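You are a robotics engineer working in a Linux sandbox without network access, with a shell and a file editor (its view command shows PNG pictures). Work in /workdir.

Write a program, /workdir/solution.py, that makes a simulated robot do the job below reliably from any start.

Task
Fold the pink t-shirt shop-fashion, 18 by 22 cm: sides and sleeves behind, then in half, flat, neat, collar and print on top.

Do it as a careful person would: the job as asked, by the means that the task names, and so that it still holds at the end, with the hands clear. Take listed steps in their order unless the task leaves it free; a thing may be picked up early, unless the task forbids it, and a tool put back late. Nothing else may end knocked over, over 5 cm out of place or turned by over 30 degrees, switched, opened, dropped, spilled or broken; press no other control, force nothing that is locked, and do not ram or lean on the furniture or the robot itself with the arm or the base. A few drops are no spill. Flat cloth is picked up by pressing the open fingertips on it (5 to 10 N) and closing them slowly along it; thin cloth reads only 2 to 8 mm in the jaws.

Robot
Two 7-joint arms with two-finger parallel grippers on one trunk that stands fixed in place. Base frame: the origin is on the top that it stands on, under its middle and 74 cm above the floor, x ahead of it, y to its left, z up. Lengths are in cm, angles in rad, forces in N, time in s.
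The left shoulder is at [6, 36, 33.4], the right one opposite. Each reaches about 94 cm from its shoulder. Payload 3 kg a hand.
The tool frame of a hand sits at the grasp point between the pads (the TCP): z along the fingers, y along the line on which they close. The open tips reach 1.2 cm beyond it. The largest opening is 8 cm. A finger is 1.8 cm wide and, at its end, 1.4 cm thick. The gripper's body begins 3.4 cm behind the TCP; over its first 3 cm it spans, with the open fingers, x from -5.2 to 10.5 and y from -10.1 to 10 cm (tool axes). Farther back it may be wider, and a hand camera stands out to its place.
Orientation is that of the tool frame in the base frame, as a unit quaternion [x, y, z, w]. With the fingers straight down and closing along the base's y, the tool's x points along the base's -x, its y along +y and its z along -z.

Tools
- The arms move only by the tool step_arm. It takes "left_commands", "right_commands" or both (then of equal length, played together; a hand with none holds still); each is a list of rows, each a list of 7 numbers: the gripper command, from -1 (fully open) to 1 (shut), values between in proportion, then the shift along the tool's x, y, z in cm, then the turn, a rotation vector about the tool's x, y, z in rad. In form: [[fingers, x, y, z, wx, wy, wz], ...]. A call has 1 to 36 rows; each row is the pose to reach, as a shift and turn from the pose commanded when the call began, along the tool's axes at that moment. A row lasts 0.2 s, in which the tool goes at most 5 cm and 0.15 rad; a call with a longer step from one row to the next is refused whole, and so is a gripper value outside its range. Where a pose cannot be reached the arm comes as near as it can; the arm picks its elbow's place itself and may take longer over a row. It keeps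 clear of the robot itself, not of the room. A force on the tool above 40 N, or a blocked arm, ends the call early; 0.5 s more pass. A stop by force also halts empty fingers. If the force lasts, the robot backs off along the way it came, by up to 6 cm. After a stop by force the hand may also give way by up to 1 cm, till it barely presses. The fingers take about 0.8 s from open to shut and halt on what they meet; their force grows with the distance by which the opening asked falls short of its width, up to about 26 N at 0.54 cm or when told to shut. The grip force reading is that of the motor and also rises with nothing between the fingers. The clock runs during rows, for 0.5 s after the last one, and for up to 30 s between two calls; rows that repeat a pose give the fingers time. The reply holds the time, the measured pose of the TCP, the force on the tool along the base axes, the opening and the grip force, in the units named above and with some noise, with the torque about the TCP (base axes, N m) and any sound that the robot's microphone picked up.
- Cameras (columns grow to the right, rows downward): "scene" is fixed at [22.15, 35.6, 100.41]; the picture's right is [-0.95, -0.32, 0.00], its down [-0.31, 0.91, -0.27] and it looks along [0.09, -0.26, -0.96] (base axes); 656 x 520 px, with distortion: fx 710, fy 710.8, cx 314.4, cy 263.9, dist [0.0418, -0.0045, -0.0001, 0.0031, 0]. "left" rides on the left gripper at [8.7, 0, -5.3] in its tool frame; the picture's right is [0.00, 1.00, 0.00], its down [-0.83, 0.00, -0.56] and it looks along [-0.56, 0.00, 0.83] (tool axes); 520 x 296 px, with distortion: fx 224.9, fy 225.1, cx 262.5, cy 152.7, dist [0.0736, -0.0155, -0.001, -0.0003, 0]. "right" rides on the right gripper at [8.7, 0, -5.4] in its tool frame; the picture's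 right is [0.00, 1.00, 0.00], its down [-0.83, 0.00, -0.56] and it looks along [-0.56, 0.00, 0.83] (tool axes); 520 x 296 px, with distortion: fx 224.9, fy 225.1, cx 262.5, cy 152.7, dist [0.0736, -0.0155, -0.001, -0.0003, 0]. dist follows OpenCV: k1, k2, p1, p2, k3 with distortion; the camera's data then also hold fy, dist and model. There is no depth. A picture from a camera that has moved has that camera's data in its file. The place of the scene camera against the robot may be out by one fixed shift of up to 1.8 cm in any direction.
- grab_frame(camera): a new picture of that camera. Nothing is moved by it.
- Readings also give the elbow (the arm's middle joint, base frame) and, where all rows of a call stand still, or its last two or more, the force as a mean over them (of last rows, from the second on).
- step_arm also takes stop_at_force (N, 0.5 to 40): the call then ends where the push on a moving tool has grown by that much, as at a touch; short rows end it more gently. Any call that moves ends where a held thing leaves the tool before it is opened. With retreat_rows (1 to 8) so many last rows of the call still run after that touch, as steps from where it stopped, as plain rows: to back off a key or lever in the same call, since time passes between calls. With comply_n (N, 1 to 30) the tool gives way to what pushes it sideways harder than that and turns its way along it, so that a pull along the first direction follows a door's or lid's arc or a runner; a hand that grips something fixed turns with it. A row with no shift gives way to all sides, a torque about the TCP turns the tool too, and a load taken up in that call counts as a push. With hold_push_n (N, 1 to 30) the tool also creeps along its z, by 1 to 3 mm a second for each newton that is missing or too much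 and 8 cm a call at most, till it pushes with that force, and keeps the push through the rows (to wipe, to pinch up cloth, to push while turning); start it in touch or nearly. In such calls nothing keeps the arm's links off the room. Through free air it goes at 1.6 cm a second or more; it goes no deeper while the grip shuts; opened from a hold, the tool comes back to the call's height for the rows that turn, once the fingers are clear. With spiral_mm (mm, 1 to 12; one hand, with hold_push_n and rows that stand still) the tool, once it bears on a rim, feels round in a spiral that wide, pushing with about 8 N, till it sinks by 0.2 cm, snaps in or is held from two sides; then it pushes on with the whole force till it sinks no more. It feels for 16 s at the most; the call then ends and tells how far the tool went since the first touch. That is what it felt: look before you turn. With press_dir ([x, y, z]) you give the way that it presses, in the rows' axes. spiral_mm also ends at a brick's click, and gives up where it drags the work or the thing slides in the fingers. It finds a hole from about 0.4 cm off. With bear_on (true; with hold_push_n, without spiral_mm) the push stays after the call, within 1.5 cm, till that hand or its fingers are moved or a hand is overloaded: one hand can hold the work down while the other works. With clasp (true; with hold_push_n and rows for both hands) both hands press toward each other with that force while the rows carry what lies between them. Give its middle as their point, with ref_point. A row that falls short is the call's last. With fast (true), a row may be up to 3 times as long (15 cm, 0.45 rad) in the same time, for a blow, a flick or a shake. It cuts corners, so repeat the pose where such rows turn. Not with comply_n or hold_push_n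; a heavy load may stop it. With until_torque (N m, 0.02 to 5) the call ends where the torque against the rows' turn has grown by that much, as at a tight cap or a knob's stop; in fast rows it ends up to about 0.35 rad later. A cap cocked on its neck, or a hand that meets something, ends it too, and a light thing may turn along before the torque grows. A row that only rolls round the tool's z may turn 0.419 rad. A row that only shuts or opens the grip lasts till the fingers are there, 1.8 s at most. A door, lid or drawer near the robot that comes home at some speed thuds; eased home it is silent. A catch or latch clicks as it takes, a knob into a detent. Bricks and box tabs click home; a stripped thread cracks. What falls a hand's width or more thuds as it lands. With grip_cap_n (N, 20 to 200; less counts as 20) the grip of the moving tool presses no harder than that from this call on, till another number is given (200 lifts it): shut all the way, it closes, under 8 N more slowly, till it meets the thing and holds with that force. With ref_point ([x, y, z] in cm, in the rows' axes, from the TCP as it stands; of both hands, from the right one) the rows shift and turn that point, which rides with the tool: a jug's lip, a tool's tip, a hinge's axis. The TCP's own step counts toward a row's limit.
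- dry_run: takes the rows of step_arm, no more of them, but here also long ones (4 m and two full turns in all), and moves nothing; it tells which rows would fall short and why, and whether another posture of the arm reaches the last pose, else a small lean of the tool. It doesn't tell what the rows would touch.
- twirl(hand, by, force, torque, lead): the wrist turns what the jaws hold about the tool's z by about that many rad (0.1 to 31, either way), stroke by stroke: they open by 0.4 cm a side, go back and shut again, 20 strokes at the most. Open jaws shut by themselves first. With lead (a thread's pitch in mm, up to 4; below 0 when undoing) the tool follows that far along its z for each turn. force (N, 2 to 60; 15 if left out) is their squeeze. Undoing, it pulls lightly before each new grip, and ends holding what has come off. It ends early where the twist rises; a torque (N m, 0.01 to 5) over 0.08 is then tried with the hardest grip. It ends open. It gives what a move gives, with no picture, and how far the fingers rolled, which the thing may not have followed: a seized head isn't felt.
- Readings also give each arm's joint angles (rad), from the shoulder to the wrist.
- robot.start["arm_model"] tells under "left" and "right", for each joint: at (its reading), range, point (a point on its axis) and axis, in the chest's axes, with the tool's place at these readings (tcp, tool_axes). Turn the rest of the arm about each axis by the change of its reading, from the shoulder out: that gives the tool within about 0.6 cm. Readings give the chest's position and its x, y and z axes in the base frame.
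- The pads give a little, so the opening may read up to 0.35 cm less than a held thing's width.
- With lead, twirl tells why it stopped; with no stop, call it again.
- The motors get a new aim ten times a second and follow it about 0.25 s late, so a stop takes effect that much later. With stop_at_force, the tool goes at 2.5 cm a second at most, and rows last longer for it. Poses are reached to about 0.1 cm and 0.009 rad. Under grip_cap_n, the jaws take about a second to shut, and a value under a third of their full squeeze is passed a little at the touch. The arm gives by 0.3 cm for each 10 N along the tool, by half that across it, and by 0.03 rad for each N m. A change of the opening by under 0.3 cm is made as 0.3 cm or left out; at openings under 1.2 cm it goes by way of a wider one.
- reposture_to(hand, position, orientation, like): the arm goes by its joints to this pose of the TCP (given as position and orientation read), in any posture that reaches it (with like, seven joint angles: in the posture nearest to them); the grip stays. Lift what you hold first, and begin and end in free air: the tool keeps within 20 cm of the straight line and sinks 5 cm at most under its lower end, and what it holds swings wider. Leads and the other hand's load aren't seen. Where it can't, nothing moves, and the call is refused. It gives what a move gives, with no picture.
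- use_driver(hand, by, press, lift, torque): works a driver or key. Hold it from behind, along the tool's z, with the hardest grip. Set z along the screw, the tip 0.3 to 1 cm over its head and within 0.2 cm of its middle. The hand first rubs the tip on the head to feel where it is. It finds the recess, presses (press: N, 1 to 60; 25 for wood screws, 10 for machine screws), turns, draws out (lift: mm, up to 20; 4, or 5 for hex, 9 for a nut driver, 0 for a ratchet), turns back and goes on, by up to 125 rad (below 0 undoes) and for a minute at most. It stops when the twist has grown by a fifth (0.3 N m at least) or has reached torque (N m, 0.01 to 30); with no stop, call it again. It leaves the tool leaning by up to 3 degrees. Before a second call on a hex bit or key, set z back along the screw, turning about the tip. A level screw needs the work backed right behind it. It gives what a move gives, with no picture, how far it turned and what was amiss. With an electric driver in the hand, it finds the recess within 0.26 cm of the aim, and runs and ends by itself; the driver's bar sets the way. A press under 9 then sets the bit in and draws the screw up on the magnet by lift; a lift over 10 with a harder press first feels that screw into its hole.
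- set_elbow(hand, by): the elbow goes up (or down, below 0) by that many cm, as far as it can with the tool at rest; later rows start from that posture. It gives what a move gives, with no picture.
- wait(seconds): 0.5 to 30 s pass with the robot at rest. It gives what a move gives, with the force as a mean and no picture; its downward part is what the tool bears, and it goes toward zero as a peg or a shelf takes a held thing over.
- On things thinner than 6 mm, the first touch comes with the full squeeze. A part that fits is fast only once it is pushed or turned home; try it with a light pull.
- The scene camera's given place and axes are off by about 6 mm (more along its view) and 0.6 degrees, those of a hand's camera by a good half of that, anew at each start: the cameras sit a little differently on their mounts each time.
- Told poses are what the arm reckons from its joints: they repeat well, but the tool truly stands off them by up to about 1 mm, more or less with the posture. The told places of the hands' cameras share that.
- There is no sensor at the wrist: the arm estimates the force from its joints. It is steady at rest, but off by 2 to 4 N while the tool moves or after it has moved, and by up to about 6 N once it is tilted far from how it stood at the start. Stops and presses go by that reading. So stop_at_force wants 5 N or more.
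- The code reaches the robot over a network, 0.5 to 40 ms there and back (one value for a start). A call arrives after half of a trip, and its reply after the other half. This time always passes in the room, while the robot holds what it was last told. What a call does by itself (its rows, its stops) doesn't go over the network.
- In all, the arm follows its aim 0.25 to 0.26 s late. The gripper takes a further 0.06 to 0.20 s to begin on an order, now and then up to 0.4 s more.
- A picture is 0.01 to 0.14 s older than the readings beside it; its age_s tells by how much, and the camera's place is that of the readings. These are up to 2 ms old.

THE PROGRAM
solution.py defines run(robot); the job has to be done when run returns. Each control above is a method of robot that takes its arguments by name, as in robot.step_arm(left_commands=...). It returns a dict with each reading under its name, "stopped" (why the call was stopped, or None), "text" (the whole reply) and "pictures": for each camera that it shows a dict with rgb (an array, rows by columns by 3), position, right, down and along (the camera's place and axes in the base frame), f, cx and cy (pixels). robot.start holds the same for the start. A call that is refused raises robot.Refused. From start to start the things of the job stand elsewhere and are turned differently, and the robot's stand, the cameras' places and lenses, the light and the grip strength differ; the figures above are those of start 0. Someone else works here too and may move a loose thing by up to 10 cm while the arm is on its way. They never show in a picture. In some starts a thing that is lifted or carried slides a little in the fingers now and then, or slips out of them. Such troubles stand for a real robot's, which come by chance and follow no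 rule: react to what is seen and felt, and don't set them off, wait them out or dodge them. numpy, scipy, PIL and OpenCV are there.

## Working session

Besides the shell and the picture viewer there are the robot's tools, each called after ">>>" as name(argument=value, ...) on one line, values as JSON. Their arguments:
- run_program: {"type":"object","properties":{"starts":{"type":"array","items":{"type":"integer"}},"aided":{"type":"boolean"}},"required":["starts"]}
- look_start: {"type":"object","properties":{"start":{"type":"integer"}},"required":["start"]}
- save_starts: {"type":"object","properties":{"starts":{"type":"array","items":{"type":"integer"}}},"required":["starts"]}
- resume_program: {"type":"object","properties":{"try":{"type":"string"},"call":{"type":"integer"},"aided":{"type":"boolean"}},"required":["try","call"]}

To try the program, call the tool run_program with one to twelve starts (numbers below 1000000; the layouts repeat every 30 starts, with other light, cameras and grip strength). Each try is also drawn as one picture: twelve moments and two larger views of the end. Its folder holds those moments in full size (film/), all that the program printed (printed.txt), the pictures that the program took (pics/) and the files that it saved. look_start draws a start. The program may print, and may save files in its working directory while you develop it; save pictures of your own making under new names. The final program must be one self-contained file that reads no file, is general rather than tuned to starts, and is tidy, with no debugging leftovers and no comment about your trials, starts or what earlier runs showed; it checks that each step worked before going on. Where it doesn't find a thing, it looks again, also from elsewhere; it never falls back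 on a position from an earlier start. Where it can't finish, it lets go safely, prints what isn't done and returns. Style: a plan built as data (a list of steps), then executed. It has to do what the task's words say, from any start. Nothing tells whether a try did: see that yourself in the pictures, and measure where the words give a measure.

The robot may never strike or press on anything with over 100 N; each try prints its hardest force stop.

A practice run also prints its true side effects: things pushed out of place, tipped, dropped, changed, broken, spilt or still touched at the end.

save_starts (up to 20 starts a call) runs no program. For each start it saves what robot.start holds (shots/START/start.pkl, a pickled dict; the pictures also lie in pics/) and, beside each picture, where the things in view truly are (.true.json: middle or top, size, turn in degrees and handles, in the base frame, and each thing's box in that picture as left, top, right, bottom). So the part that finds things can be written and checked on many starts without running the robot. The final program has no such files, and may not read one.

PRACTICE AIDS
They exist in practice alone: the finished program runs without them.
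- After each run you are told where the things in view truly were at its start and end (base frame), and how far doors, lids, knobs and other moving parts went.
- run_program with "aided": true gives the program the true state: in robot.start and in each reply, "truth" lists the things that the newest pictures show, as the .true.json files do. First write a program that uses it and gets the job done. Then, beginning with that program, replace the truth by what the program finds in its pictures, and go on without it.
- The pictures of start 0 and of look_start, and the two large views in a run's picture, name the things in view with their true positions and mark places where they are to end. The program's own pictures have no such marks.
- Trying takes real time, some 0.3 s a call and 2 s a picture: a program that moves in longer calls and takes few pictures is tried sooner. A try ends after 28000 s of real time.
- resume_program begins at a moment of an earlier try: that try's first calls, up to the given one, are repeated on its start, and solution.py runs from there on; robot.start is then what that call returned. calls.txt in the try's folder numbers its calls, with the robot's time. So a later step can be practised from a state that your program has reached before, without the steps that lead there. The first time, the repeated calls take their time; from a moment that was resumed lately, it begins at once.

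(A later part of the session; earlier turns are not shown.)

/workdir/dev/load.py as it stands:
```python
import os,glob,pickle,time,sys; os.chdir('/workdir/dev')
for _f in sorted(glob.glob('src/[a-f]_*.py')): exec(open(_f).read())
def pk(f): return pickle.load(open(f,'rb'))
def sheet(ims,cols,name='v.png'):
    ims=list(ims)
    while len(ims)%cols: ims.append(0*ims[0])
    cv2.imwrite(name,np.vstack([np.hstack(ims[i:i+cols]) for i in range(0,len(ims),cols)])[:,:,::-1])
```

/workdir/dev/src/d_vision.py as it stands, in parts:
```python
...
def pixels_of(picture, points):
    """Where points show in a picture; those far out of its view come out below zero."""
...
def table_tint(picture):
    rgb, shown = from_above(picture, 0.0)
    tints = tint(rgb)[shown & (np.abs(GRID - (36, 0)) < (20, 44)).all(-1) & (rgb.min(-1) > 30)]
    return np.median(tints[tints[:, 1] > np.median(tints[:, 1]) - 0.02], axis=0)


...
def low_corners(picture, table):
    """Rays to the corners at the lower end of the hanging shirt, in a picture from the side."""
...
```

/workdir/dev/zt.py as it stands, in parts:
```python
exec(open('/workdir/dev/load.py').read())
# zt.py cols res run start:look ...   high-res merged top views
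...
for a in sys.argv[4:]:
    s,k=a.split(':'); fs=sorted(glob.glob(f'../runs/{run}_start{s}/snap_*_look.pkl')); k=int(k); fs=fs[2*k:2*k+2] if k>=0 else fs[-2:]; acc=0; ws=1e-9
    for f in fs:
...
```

View /workdir/dev/v.png

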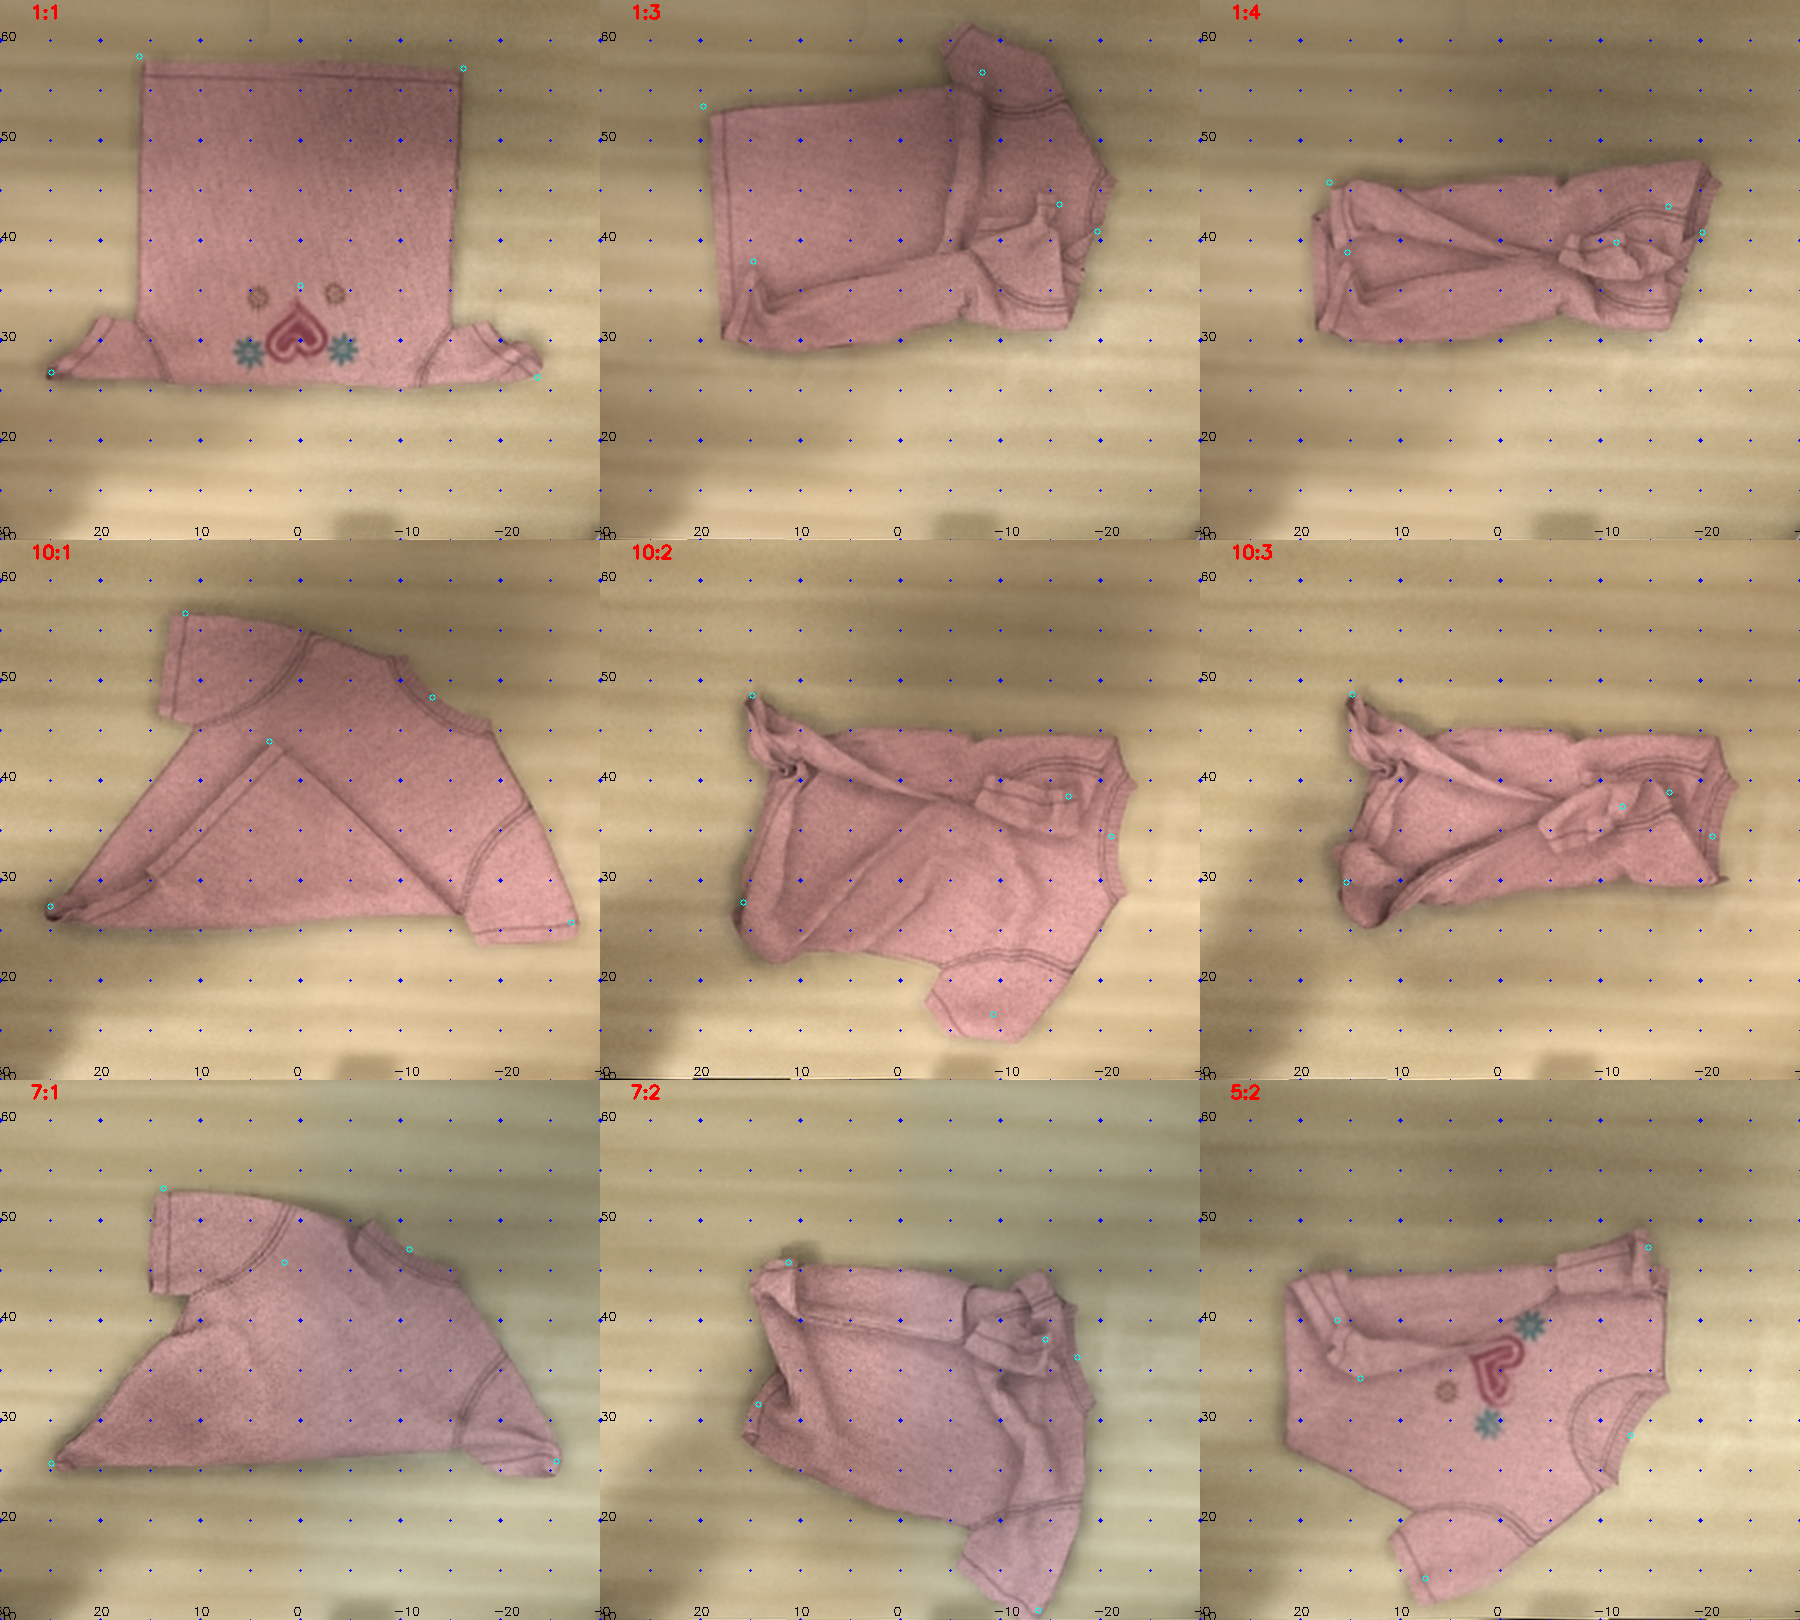

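```bash
cd /workdir; grep -v "^\[look" runs/009_start10/log.txt | cut -c1-210; echo; grep -B3 TROUBLE runs/009_start{0,1,6,11}/log.txt -h | cut -c1-230
```

```text
LOOK spread area 343 print 0.0 wall 67.5 ('diagonal', (-1,), np.float64(6.82)) ([[32.3, 21.3, 0.3], [27.8, 25.5, 0.2], [33.3, 30.4, 0.1], [19.0, 17.4, 0.1]], [23.7, 28.5, 0.2], 0.22, 6.5)
[lift_heap] t=8.2 real=9   | l [34.1, 24.8, 32.7, 0.1, -34.2] F[-1.6, -1.0, 0.4] o8.0 g0.0 | r [39.9, -32.1, 34.0, 90.0, 40.3] F[0.1, 0.0, 0.7] o8.0 g0.1
[pinch] t=10.5 real=14   | l [31.4, 21.0, 17.5, -30.4, -0.3] F[-5.5, 0.6, 1.3] o8.0 g0.1 | r [39.9, -32.0, 34.0, 90.0, 40.3] F[-0.1, -0.2, 0.3] o8.0 g0.0
shift [31.5, 21.0] [0. 0.]
[pinch] t=11.7 real=16   | l [31.6, 21.0, 7.6, -30.4, -0.4] F[-2.8, -1.2, 0.5] o3.16 g0.1 | r [39.9, -32.1, 34.0, 90.0, 40.3] F[-0.5, -0.5, 0.6] o8.0 g0.0
[pinch] t=14.7 real=95 stopped in row 2 (left hand): the force on the tool changed by as much as was asked; the c  | l [31.6, 21.0, 2.5, -30.4, -0.1] F[-3.2, -1.0, 1.3] o3.16 g0.1 | r [39.9, -32.1, 34.0, 89.9, 
[pinch] t=21.6 real=194   | l [31.6, 21.0, 2.4, -30.3, -0.1] F[-3.2, -0.8, 6.4] o0.34 g3.6 | r [39.9, -32.0, 34.0, 90.0, 40.3] F[-0.6, -0.6, 0.7] o8.0 g0.1
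[lift_heap] t=26.8 real=240   | l [40.1, 0.2, 62.8, -59.7, 45.2] F[-3.2, -1.5, -2.8] o0.15 g23.6 | r [39.9, -32.0, 34.0, 90.0, 40.3] F[-0.8, 0.1, 0.5] o8.0 g0.1
[lowest_corner] t=28.1 real=250   | l [40.0, 0.1, 62.8, -59.7, 45.2] F[-6.5, -1.5, -2.2] o0.15 g24.2 | r [46.1, -19.6, 38.2, 89.9, 55.7] F[-2.7, -2.9, 2.1] o8.0 g0.0
[lowest_corner] t=29.8 real=264   | l [40.1, 0.1, 62.8, -59.7, 45.1] F[-5.4, -2.3, -2.2] o0.15 g24.0 | r [34.0, -19.7, 30.1, 90.0, 55.7] F[0.5, -1.1, 0.8] o8.0 g0.0
corner [31.7, 1.1, 26.6] [[37.1, -0.8, 32.7], [41.3, -0.7, 41.8], [40.1, -7.3, 40.3], [32.4, 1.4, 26.1]]
[catch_lowest_corner] t=37.6 real=321   | l [40.0, 0.1, 62.8, -60.2, 44.8] F[-4.5, 0.6, -3.2] o0.15 g24.6 | r [31.7, 1.6, 28.5, 89.9, 88.2] F[-0.6, -1.7, 1.2] o0.28 g8.0
[hand_over] t=39.5 real=350   | l [40.0, 13.0, 60.0, -80.0, 20.3] F[-2.7, 0.1, -1.6] o0.15 g24.4 | r [40.2, -13.1, 53.9, 80.0, 54.7] F[-1.1, -0.8, -0.5] o0.28 g7.8
[hand_over] t=42.6 real=394   | l [46.0, 24.0, 40.0, -90.0, 54.9] F[-1.9, 0.5, -2.6] o7.97 g0.1 | r [39.9, 0.0, 75.1, 60.2, 45.2] F[-1.4, -1.2, -0.5] o0.28 g7.8
[lowest_corner] t=43.5 real=403   | l [45.8, 19.8, 38.3, -89.9, 55.7] F[-3.4, -0.1, -2.2] o7.97 g0.0 | r [39.9, 0.0, 75.1, 60.2, 45.3] F[-1.5, -1.3, -0.6] o0.28 g7.4
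[lowest_corner] t=44.9 real=416   | l [33.9, 19.8, 30.2, -89.7, 55.9] F[-3.7, 0.2, -3.4] o7.97 g0.1 | r [39.9, 0.0, 75.1, 60.2, 45.3] F[-1.3, -0.8, -0.1] o0.28 g7.7
corner [37.9, 8.8, 27.8] [[35.8, 5.2, 44.6], [38.2, 5.4, 27.7], [44.0, 3.3, 29.6], [39.2, -0.3, 72.8]]
[catch_lowest_corner] t=48.6 real=461   | l [37.9, 8.4, 29.6, -90.5, 87.9] F[0.5, -0.2, -2.3] o0.0 g17.6 | r [39.9, 0.0, 75.1, 60.2, 45.3] F[-0.7, -0.8, -0.1] o0.28 g8.2
[catch_lowest_corner] t=50.5 real=495   | l [37.9, 17.4, 29.6, -89.8, 88.2] F[0.4, -2.2, -2.4] o8.0 g0.0 | r [39.9, 0.0, 75.1, 60.2, 45.3] F[-0.9, -0.6, -0.1] o0.28 g8.0
[catch_lowest_corner] t=53.0 real=533   | l [37.9, 17.4, 29.6, -89.9, 88.3] F[0.4, -1.9, -2.3] o8.0 g0.0 | r [39.9, 0.0, 75.1, 105.1, 45.5] F[-0.1, -1.2, -0.6] o0.28 g7.8
[lowest_corner] t=54.5 real=548   | l [46.0, 19.8, 38.2, -89.8, 55.4] F[-1.3, -1.1, -4.6] o8.0 g0.0 | r [39.9, 0.0, 75.1, 105.1, 45.5] F[-0.5, -1.3, -0.6] o0.28 g8.4
[lowest_corner] t=55.9 real=560   | l [33.9, 19.8, 30.2, -90.0, 56.1] F[-1.8, 0.3, -2.9] o8.0 g0.1 | r [39.9, 0.0, 75.1, 105.1, 45.5] F[-0.6, -1.3, 0.2] o0.28 g8.6
corner [37.1, 4.0, 27.5] [[34.0, 1.6, 44.4], [36.5, 3.2, 27.5], [42.0, 6.0, 29.8], [39.7, -0.7, 72.7]]
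[catch_lowest_corner] t=60.8 real=621   | l [37.0, 3.6, 29.3, -90.2, 88.1] F[-0.3, -1.4, -4.1] o0.25 g23.7 | r [39.9, 0.0, 75.1, 105.1, 45.5] F[-0.4, -1.7, -0.3] o0.28 g7.6
[spread] t=64.5 real=678   | l [47.0, 24.7, 39.1, -20.3, 19.9] F[-6.8, -1.1, -0.9] o0.25 g24.5 | r [47.1, -24.8, 39.1, 20.3, 20.3] F[-1.4, 0.6, 1.6] o0.31 g7.6
[spread] t=67.9 real=724   | l [27.9, 24.5, 2.9, -39.9, -27.8] F[-2.1, -4.0, 1.8] o0.25 g24.2 | r [28.0, -24.6, 2.9, 39.8, -28.2] F[1.0, 0.0, 1.4] o0.28 g8.3
[release] t=70.1 real=743   | l [28.1, 24.6, 14.9, -39.8, -27.9] F[-0.5, 0.5, 1.6] o3.16 g0.0 | r [28.0, -24.7, 14.9, 39.8, -28.2] F[0.9, -0.8, -1.6] o3.19 g0.1
LOOK spread area 1085 print 0.0 wall 67.5 ('diagonal', (1,), np.float64(1.24)) ([[43.9, 3.1, 0.6], [27.4, 25.0, 2.2], [56.6, 11.5, 0.8], [25.8, -27.1, 0.5]], [48.3, -13.2, 0.2], 0.71, 3.3)
[pinch] t=76.5 real=752   | l [27.3, 20.4, 12.8, 87.6, 9.7] F[-2.1, -1.6, 0.0] o8.0 g0.0 | r [54.3, 11.4, 13.1, 67.4, -0.1] F[-0.4, -0.6, 1.4] o7.97 g0.1
shift [27.3, 22.7] [ 0.5 -0.5]
shift [54.3, 11.4] [0.25 0.  ]
[pinch] t=78.5 real=764   | l [27.7, 22.1, 3.0, 87.8, 9.9] F[-5.7, -0.1, -0.2] o3.19 g0.1 | r [54.6, 11.3, 2.9, 67.3, -0.2] F[0.4, -0.4, 0.5] o3.22 g0.0
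[pinch] t=80.0 real=779 stopped in row 1 (left hand): the force on the tool changed by as much as was asked; the c  | l [27.9, 22.1, 1.6, 87.8, 9.8] F[-3.8, 0.7, 1.4] o3.19 g0.3 | r [54.6, 11.5, 1.6, 67.3, -0.1
[pinch] t=87.3 real=845   | l [27.9, 22.2, 1.6, 87.8, 9.9] F[-2.2, -1.1, 7.0] o0.62 g2.9 | r [54.6, 11.5, 1.5, 67.6, -0.1] F[-0.7, 0.8, 7.3] o0.34 g24.0
[lay_face_down] t=91.8 real=907   | l [33.0, 14.7, 41.7, -0.1, -0.2] F[-3.5, -2.5, 2.2] o0.34 g24.5 | r [32.7, -14.6, 49.7, -0.0, 0.3] F[0.8, 2.3, -1.1] o0.34 g23.8
[lay_face_down] t=96.6 real=961   | l [45.6, 14.6, 2.8, 0.0, 4.9] F[-4.8, -1.1, -0.6] o0.34 g24.5 | r [37.2, -14.5, 2.7, -0.1, 4.7] F[0.6, 1.2, 1.3] o0.34 g23.5
[release] t=99.4 real=982   | l [45.6, 14.6, 14.8, -0.0, 4.8] F[-2.5, -0.4, -0.8] o3.22 g0.1 | r [37.2, -14.6, 14.8, -0.1, 4.7] F[0.7, 0.1, 0.3] o3.25 g0.1
LOOK second area 935 print 0.0 wall 67.5 ('one side folded', (-1,), np.float64(1.99)) ([[27.8, 15.7, 0.2], [48.5, 14.8, 0.9], [38.4, -16.8, 1.3], [16.6, -9.3, 0.1]], [34.4, -21.1, 0.2], 0.61, 3.7)
[pinch] t=104.3 real=990   | l [24.6, 14.7, 13.1, -21.6, -0.7] F[-2.8, -0.7, 1.1] o7.97 g0.1 | r [18.5, -12.0, 12.4, -32.1, -20.0] F[-0.1, 1.2, 0.4] o8.0 g0.0
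shift [24.8, 14.5] [ 0.75 -0.25]
shift [15.0, -9.8] [0.5 0. ]
[pinch] t=109.0 real=1006   | l [25.4, 14.2, 3.0, -21.8, -0.7] F[-2.0, 0.4, 0.1] o3.16 g0.1 | r [15.4, -9.8, 3.0, -31.9, -20.1] F[1.2, -0.6, 0.4] o3.19 g0.1
[pinch] t=110.8 real=1020 stopped in row 1 (right hand): the force on the tool changed by as much as was asked; the  REACH | l [25.5, 14.2, 2.2, -21.8, -0.7] F[-2.9, 0.1, 0.7] o3.16 g0.1 | r [15.5, -9.8, 1.9, -
    time_s: 110.8 left_position: [25.51, 14.23, 2.21] left_orientation: [0.189, 0.982, 0.0, -0.006] left_force: [-2.9, 0.1, 0.7] left_moment: [0.1, -0.24, 0.07] left_opening: 3.16 left_grasp_force: 0.1 left_joi
[pinch] t=118.1 real=1064   | l [25.5, 14.2, 1.6, -21.6, -0.5] F[-3.5, -0.4, 7.0] o0.43 g24.1 | r [15.5, -9.8, 1.8, -32.2, -20.0] F[0.5, -1.2, 7.2] o0.62 g7.1
[fold_second_side] t=120.6 real=1081   | l [29.6, 13.9, 2.7, -22.1, -0.0] F[-3.3, -0.2, 1.0] o0.43 g23.7 | r [36.4, -11.0, 2.9, -31.7, -0.2] F[0.6, -0.2, 2.6] o0.62 g6.4
[release] t=122.1 real=1096   | l [29.5, 14.1, 14.7, -22.1, 0.1] F[-4.1, 1.6, -0.3] o3.22 g0.0 | r [36.4, -11.0, 14.8, -31.6, -0.1] F[0.7, -0.2, -0.6] o3.22 g0.0
LOOK second area 629 print 0.0 wall 67.5 None ([[29.8, 15.4, 0.2], [48.6, 14.8, 0.8], [38.7, -16.9, 1.2], [37.4, -12.2, 2.5]], [34.4, -21.2, 0.2], 0.41, 4.7)

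[pinch] t=10.2 real=18   | l [30.5, 29.3, 7.5, -16.2, -10.5] F[1.0, -0.9, -0.6] o3.19 g0.1 | r [40.0, -31.9, 34.0, 90.1, 40.0] F[0.4, 1.6, 1.1] o8.01 g0.0
[pinch] t=14.1 real=100 stopped in row 2 (left hand): the force on the tool changed by as much as was asked; the c  | l [30.5, 29.2, 2.6, -16.3, -10.5] F[0.7, -0.9, 3.3] o3.21 g0.1 | r [40.0, -31.9, 34.0, 90.2, 40.1] F[0.0, 1.8, 1
[pinch] t=21.0 real=192   | l [30.5, 29.3, 2.4, -15.9, -10.1] F[-0.2, 0.0, 7.1] o0.04 g1.9 | r [40.0, -31.9, 34.0, 90.2, 40.1] F[-0.1, 1.8, 1.0] o8.01 g0.1
TROUBLE the left hand has no cloth
--
[pinch] t=35.7 real=233   | l [30.3, 29.0, 7.5, -16.4, -10.2] F[-0.6, -0.1, 0.4] o3.21 g0.1 | r [40.0, -32.0, 33.9, 89.8, 39.8] F[0.9, 0.3, 0.2] o8.01 g0.1
[pinch] t=38.7 real=257 stopped in row 2 (left hand): the force on the tool changed by as much as was asked; the c  | l [30.3, 29.0, 2.5, -16.4, -9.8] F[0.3, 0.4, 4.7] o3.21 g0.1 | r [40.0, -32.0, 33.9, 89.8, 39.9] F[0.8, 0.6, 0.3
[pinch] t=41.6 real=326   | l [30.3, 29.0, 2.4, -16.6, -9.9] F[0.1, 2.2, 6.6] o0.0 g20.2 | r [40.0, -32.0, 33.9, 89.8, 39.8] F[0.8, 0.7, 0.3] o8.01 g0.0
TROUBLE the left hand has no cloth
--
corner [36.4, 6.2, 27.9] [[41.7, 2.6, 44.2], [37.9, 5.1, 28.0], [46.0, 7.3, 30.5], [38.8, -0.9, 73.1]]
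[catch_lowest_corner] t=89.5 real=831   | l [36.3, 5.8, 29.7, -90.2, 87.9] F[0.1, -7.9, -2.8] o0.15 g26.0 | r [40.1, 0.1, 75.0, 60.2, 45.0] F[1.5, 0.5, -0.2] o0.24 g26.6
[spread] t=93.0 real=874   | l [42.0, 24.6, 39.0, -19.9, 20.2] F[0.5, -1.3, -0.9] o0.07 g26.3 | r [42.0, -24.8, 39.1, 20.1, 19.8] F[-0.4, 1.3, 0.7] o0.24 g26.0
TROUBLE the left hand has no cloth
--
[pinch] t=59.3 real=572   | l [28.2, 22.2, 3.0, 83.0, 9.8] F[-0.2, -1.2, -1.0] o3.2 g0.1 | r [56.9, 14.2, 3.0, 33.4, -0.0] F[-0.9, 0.8, -1.1] o3.2 g0.1
[pinch] t=60.8 real=588 stopped in row 1 (left hand): the force on the tool changed by as much as was asked; the c  | l [28.3, 22.3, 1.6, 83.1, 9.8] F[-0.4, -2.5, 1.5] o3.2 g0.0 | r [56.9, 14.2, 1.6, 33.4, -0.0] F[-1.0, 0.9, -0.5]
[pinch] t=67.7 real=681   | l [28.3, 22.3, 1.6, 83.1, 9.9] F[0.9, -2.8, 6.6] o0.54 g5.8 | r [57.0, 14.2, 1.5, 33.1, 0.2] F[-2.6, -0.1, 7.1] o0.0 g25.2
TROUBLE the right hand has no cloth
--
corner [35.9, 5.8, 27.6] [[47.2, 7.9, 44.8], [36.3, 4.2, 27.3], [44.5, 6.2, 30.9], [39.4, -0.9, 74.5]]
[catch_lowest_corner] t=44.3 real=508   | l [35.9, 5.4, 29.4, -90.6, 87.7] F[-3.0, 0.5, 5.4] o0.14 g30.8 | r [39.9, 0.0, 75.1, 60.1, 45.1] F[-2.4, 1.0, -0.4] o0.34 g31.3
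[spread] t=47.8 real=560   | l [46.9, 24.9, 39.0, -19.9, 20.5] F[-1.4, -1.9, 0.4] o0.05 g31.0 | r [47.1, -24.8, 38.9, 20.5, 19.9] F[-0.2, -0.3, 1.2] o0.34 g31.2
TROUBLE the left hand has no cloth
--
[pinch] t=60.6 real=530   | l [28.6, 23.2, 3.0, 41.0, -10.2] F[-1.3, -0.3, 0.0] o3.15 g0.1 | r [49.8, 4.4, 3.0, 50.6, -0.1] F[0.4, -0.3, 0.1] o3.24 g0.1
[pinch] t=62.4 real=553 stopped in row 1 (left hand): the force on the tool changed by as much as was asked; the c  | l [28.8, 23.3, 1.5, 40.9, -9.5] F[-1.7, 2.4, 6.9] o3.13 g0.0 | r [49.9, 4.4, 1.5, 50.6, 0.1] F[1.5, 0.9, 0.3] o3
[pinch] t=69.1 real=657 stopped in row 6 (left hand): the force on the tool passed its limit at 40 N (the readings  | l [28.9, 23.3, 1.6, 40.9, -9.7] F[0.0, -1.4, 0.7] o0.23 g34.9 | r [49.8, 4.6, 1.5, 50.8, -0.1] F[-0.1, -0.8, 1.6
TROUBLE stopped in row 6 (left hand): the force on the tool passed its limit at 40 N (the readings are from after the stop); the commanded pose is now the measured one
```

```bash
cd /workdir; for s in 2 4 5 1 3 7 8 9 11; do echo "== $s"; grep -E "^corner|^\[catch" runs/009_start$s/log.txt | sed -E 's/real=[0-9]+//; s/F\[[^]]*\]//g' | cut -c1-150; done
```

```text
== 2
corner [39.5, 4.3, 23.1] [[38.7, -0.1, 27.5], [44.9, -7.0, 43.6], [39.4, -5.9, 49.5], [41.2, 4.2, 22.9]]
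[catch_lowest_corner] t=35.0    | l [40.3, 0.3, 62.9, -59.7, 45.0]  o0.5 g5.2 | r [39.5, 4.7, 25.0, 90.2, 88.2]  o0.4 g8.9
corner [40.1, 4.5, 29.7] [[36.8, -0.8, 45.4], [39.5, 4.5, 28.9], [45.5, 5.1, 31.8], [39.2, -1.6, 74.3]]
[catch_lowest_corner] t=50.3    | l [40.3, 4.1, 31.5, -89.8, 88.1]  o0.43 g4.0 | r [40.0, -0.1, 75.1, 60.2, 45.3]  o0.4 g9.2
corner [34.6, -4.2, 17.4] [[36.5, -7.1, 16.0], [36.8, 3.7, 20.6], [43.9, -3.8, 45.3], [43.3, -6.1, 30.6]]
[catch_lowest_corner] t=85.0    | l [39.8, -0.1, 75.0, -59.6, 44.8]  o0.18 g25.1 | r [33.9, -19.8, 30.2, 89.6, 55.6]  o7.99 g0.0
corner [38.8, -6.8, 26.9] [[36.7, -7.1, 28.3], [36.8, 3.8, 32.8], [44.0, -3.8, 57.6], [43.3, -6.0, 42.9]]
[catch_lowest_corner] t=91.2    | l [39.8, -0.1, 75.0, -59.6, 44.9]  o0.18 g24.8 | r [38.8, -6.4, 28.6, 90.1, 88.2]  o0.25 g25.3
corner [36.2, 4.3, 30.0] [[39.5, -0.5, 75.5], [40.1, -2.3, 48.0], [46.0, 1.7, 28.0], [40.1, -2.8, 43.6]]
[catch_lowest_corner] t=102.9    | l [36.2, 3.9, 31.8, -90.3, 88.1]  o0.4 g25.2 | r [39.9, 0.0, 75.1, 59.9, 45.3]  o0.25 g25.0
== 4
corner [32.6, -2.8, 26.3] [[42.1, -6.4, 50.1], [43.2, -3.7, 47.2], [44.8, -6.4, 43.0], [33.3, -2.0, 26.6]]
[catch_lowest_corner] t=31.5    | l [39.8, 0.2, 63.0, -60.2, 45.2]  o0.43 g6.1 | r [32.6, -2.4, 28.2, 90.2, 88.3]  o0.23 g33.7
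corner [42.7, 6.1, 29.4] [[42.4, -1.0, 43.1], [35.6, -3.1, 27.2], [42.9, 2.5, 29.5], [39.5, -0.7, 73.7]]
[catch_lowest_corner] t=42.5    | l [42.6, 5.7, 31.2, -90.1, 87.7]  o0.23 g34.6 | r [40.0, -0.0, 75.1, 60.1, 45.3]  o0.23 g33.8
corner [33.9, 9.9, 23.7] [[41.1, 1.7, 53.2], [50.1, 3.2, 36.3], [31.8, 8.9, 23.5], [47.7, -1.5, 39.8]]
[catch_lowest_corner] t=80.7    | l [33.9, 9.5, 25.6, -89.8, 88.2]  o0.23 g34.2 | r [40.1, 0.2, 62.8, 59.8, 44.5]  o0.2 g33.8
corner [42.9, -1.4, 26.4] [[42.3, -0.6, 27.1], [39.6, 1.9, 43.2], [39.2, 2.0, 72.4], [41.2, -4.9, 28.0]]
[catch_lowest_corner] t=92.6    | l [40.1, 0.0, 75.0, -59.9, 45.0]  o0.23 g34.7 | r [42.8, -1.0, 28.3, 89.9, 87.9]  o0.35 g33.9
== 5
corner [34.9, -0.1, 25.2] [[43.2, -2.5, 30.9], [44.7, -4.6, 48.4], [40.0, -7.3, 48.8], [35.4, 1.4, 24.9]]
[catch_lowest_corner] t=29.1    | l [40.2, 0.1, 62.8, -60.3, 45.0]  o0.4 g20.8 | r [34.9, 0.4, 27.0, 90.3, 88.1]  o0.25 g20.9
corner [40.5, 5.2, 29.4] [[36.9, -3.4, 45.2], [47.9, 4.9, 28.6], [39.6, 4.9, 30.3], [39.7, -0.6, 72.8]]
[catch_lowest_corner] t=40.5    | l [40.5, 4.7, 31.2, -90.2, 87.8]  o0.31 g21.4 | r [40.1, 0.0, 75.0, 60.0, 45.0]  o0.25 g21.1
== 1
corner [33.8, 3.7, 26.8] [[38.3, 0.3, 32.9], [40.6, -3.3, 43.2], [38.0, -8.6, 42.4], [34.5, 4.7, 26.4]]
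[catch_lowest_corner] t=31.5    | l [39.9, 0.3, 62.9, -60.2, 45.3]  o0.31 g3.5 | r [33.8, 4.1, 28.6, 89.9, 87.9]  o0.24 g32.4
corner [34.5, 2.0, 28.2] [[46.5, 6.2, 44.8], [39.1, 1.1, 27.8], [35.0, -0.4, 29.8], [40.0, 0.0, 72.3]]
[catch_lowest_corner] t=42.9    | l [34.4, 1.5, 30.0, -90.2, 87.9]  o0.24 g31.9 | r [40.0, 0.0, 75.0, 60.0, 45.0]  o0.24 g32.4
== 3
corner [31.3, -0.7, 26.5] [[38.1, -0.9, 32.5], [40.6, -0.5, 41.7], [40.1, -7.8, 41.1], [31.8, 0.2, 26.2]]
[catch_lowest_corner] t=26.9    | l [39.6, 0.1, 62.9, -60.0, 45.4]  o0.11 g42.5 | r [31.3, -0.2, 28.4, 90.0, 88.5]  o0.25 g43.2
corner False [[44.6, -3.2, 44.7], [46.2, -4.1, 28.9], [43.2, -1.5, 30.4], [39.3, -0.2, 72.8]]
[catch_lowest_corner] t=36.8    | l [34.1, 19.8, 30.2, -90.0, 55.7]  o7.99 g0.1 | r [40.0, 0.1, 74.9, 104.9, 44.9]  o0.25 g42.8
corner [44.2, 3.0, 28.8] [[44.5, 4.9, 44.6], [43.1, 3.2, 28.2], [39.2, 1.7, 30.0], [39.7, -0.6, 72.8]]
[catch_lowest_corner] t=43.0    | l [44.2, 2.6, 30.6, -89.8, 87.9]  o0.25 g43.1 | r [39.9, 0.1, 74.9, 104.9, 44.9]  o0.25 g42.8
== 7
corner [39.6, 6.9, 25.8] [[41.3, -5.0, 31.7], [40.4, -3.5, 44.6], [34.5, -3.8, 45.0], [41.5, 8.0, 25.6]]
[catch_lowest_corner] t=37.5    | l [40.0, 0.2, 62.9, -59.8, 45.3]  o0.2 g4.2 | r [39.7, 7.3, 27.6, 89.9, 88.3]  o0.17 g40.5
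corner [41.5, 1.7, 25.3] [[36.4, 7.4, 42.4], [41.3, -0.6, 25.8], [48.0, 2.4, 29.4], [41.3, -0.2, 72.7]]
[catch_lowest_corner] t=49.2    | l [41.4, 1.2, 27.1, -90.4, 88.1]  o0.2 g40.2 | r [40.0, -0.1, 75.0, 60.0, 45.4]  o0.17 g39.6
== 8
corner [35.4, 0.5, 24.2] [[37.5, -7.2, 30.2], [40.7, -6.9, 45.2], [35.8, -5.6, 50.1], [37.4, 0.4, 24.0]]
[catch_lowest_corner] t=27.7    | l [39.7, -0.2, 62.8, -59.5, 45.0]  o0.38 g24.0 | r [35.3, 0.8, 26.0, 90.0, 87.8]  o0.0 g19.1
[catch_lowest_corner] t=29.3    | l [39.8, -0.2, 62.8, -59.5, 45.0]  o0.38 g23.8 | r [35.4, -8.1, 26.0, 89.9, 88.1]  o8.0 g0.1
[catch_lowest_corner] t=31.9    | l [39.8, -0.2, 62.8, -105.3, 44.7]  o0.36 g24.1 | r [35.4, -8.1, 26.0, 90.0, 88.2]  o8.0 g0.0
corner [37.9, 5.2, 23.4] [[34.5, -2.5, 29.7], [36.3, -4.0, 44.9], [33.7, 0.3, 50.0], [38.3, 2.2, 23.9]]
[catch_lowest_corner] t=38.4    | l [39.8, -0.2, 62.8, -105.3, 44.7]  o0.36 g24.3 | r [37.7, 5.5, 25.2, 90.5, 87.8]  o0.29 g23.5
corner [43.1, 7.8, 27.0] [[36.4, 0.2, 42.9], [43.8, 6.5, 27.1], [39.7, 7.7, 31.4], [39.6, -0.7, 74.2]]
[catch_lowest_corner] t=50.0    | l [43.0, 7.3, 28.8, -90.3, 88.1]  o0.34 g23.9 | r [40.0, -0.1, 75.0, 60.0, 45.5]  o0.29 g24.3
== 9
corner [34.9, 3.5, 25.5] [[40.0, -0.9, 32.0], [40.5, -5.0, 45.2], [34.9, -4.4, 44.5], [35.8, 4.4, 25.3]]
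[catch_lowest_corner] t=33.1    | l [39.9, 0.3, 62.8, -60.3, 45.1]  o0.16 g39.3 | r [34.8, 4.0, 27.5, 90.2, 88.3]  o0.24 g38.6
corner [45.8, -0.8, 28.1] [[45.1, -3.5, 44.2], [47.2, -3.8, 28.3], [38.4, 4.6, 29.4], [39.7, 0.6, 72.7]]
[catch_lowest_corner] t=45.9    | l [45.8, -1.4, 29.8, -90.2, 87.8]  o0.24 g28.0 | r [40.0, 0.0, 75.0, 59.9, 45.3]  o0.24 g39.1
== 11
corner [33.3, 6.7, 26.4] [[38.2, 0.2, 31.6], [40.8, -2.0, 41.6], [34.1, -4.3, 40.9], [35.7, 8.4, 26.0]]
[catch_lowest_corner] t=31.5    | l [40.1, -0.2, 62.8, -60.0, 45.1]  o0.12 g35.4 | r [33.2, 7.1, 28.2, 90.3, 88.1]  o0.23 g35.3
corner [42.3, 6.9, 26.9] [[37.2, -2.7, 43.8], [42.7, 4.2, 26.8], [36.5, 3.8, 28.9], [39.8, 1.1, 72.7]]
[catch_lowest_corner] t=43.7    | l [42.3, 6.5, 28.6, -90.0, 87.9]  o0.12 g35.0 | r [40.1, 0.0, 75.0, 60.2, 44.9]  o0.23 g35.0
```

```bash
cd /workdir; cat > dev/sides.py <<'E'
exec(open('/workdir/dev/load.py').read())
ims=[]
for s in sys.argv[2:]:
    d=f'../runs/{sys.argv[1]}_start{s}'; T={}
    for f in sorted(glob.glob(d+'/snap_*_look.pkl'))[:2]:
        c=pk(f); c.pop('truth'); (h,p),=c.items(); T[h]=table_tint(p)
    for f in sorted(glob.glob(d+'/snap_*corner.pkl'))[1::2]:
        c=pk(f); c.pop('truth'); (h,c),=c.items(); r=low_corners(c,T[h]); im=c['rgb'].copy()
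        for u in pixels_of(c,c['position']+r): cv2.circle(im,tuple(u.astype(int).tolist()),5,(0,255,0),1)
        im=im[::-1,::-1][:230,110:410].copy(); cv2.putText(im,f"{s}:{f.split('snap_')[1][:3]}",(3,222),0,.5,(255,0,0),2); ims.append(im)
sheet(ims,6)
E
python3 dev/sides.py 009 2 4 5 1 3 7 8 9
```

```text
(no output)
```

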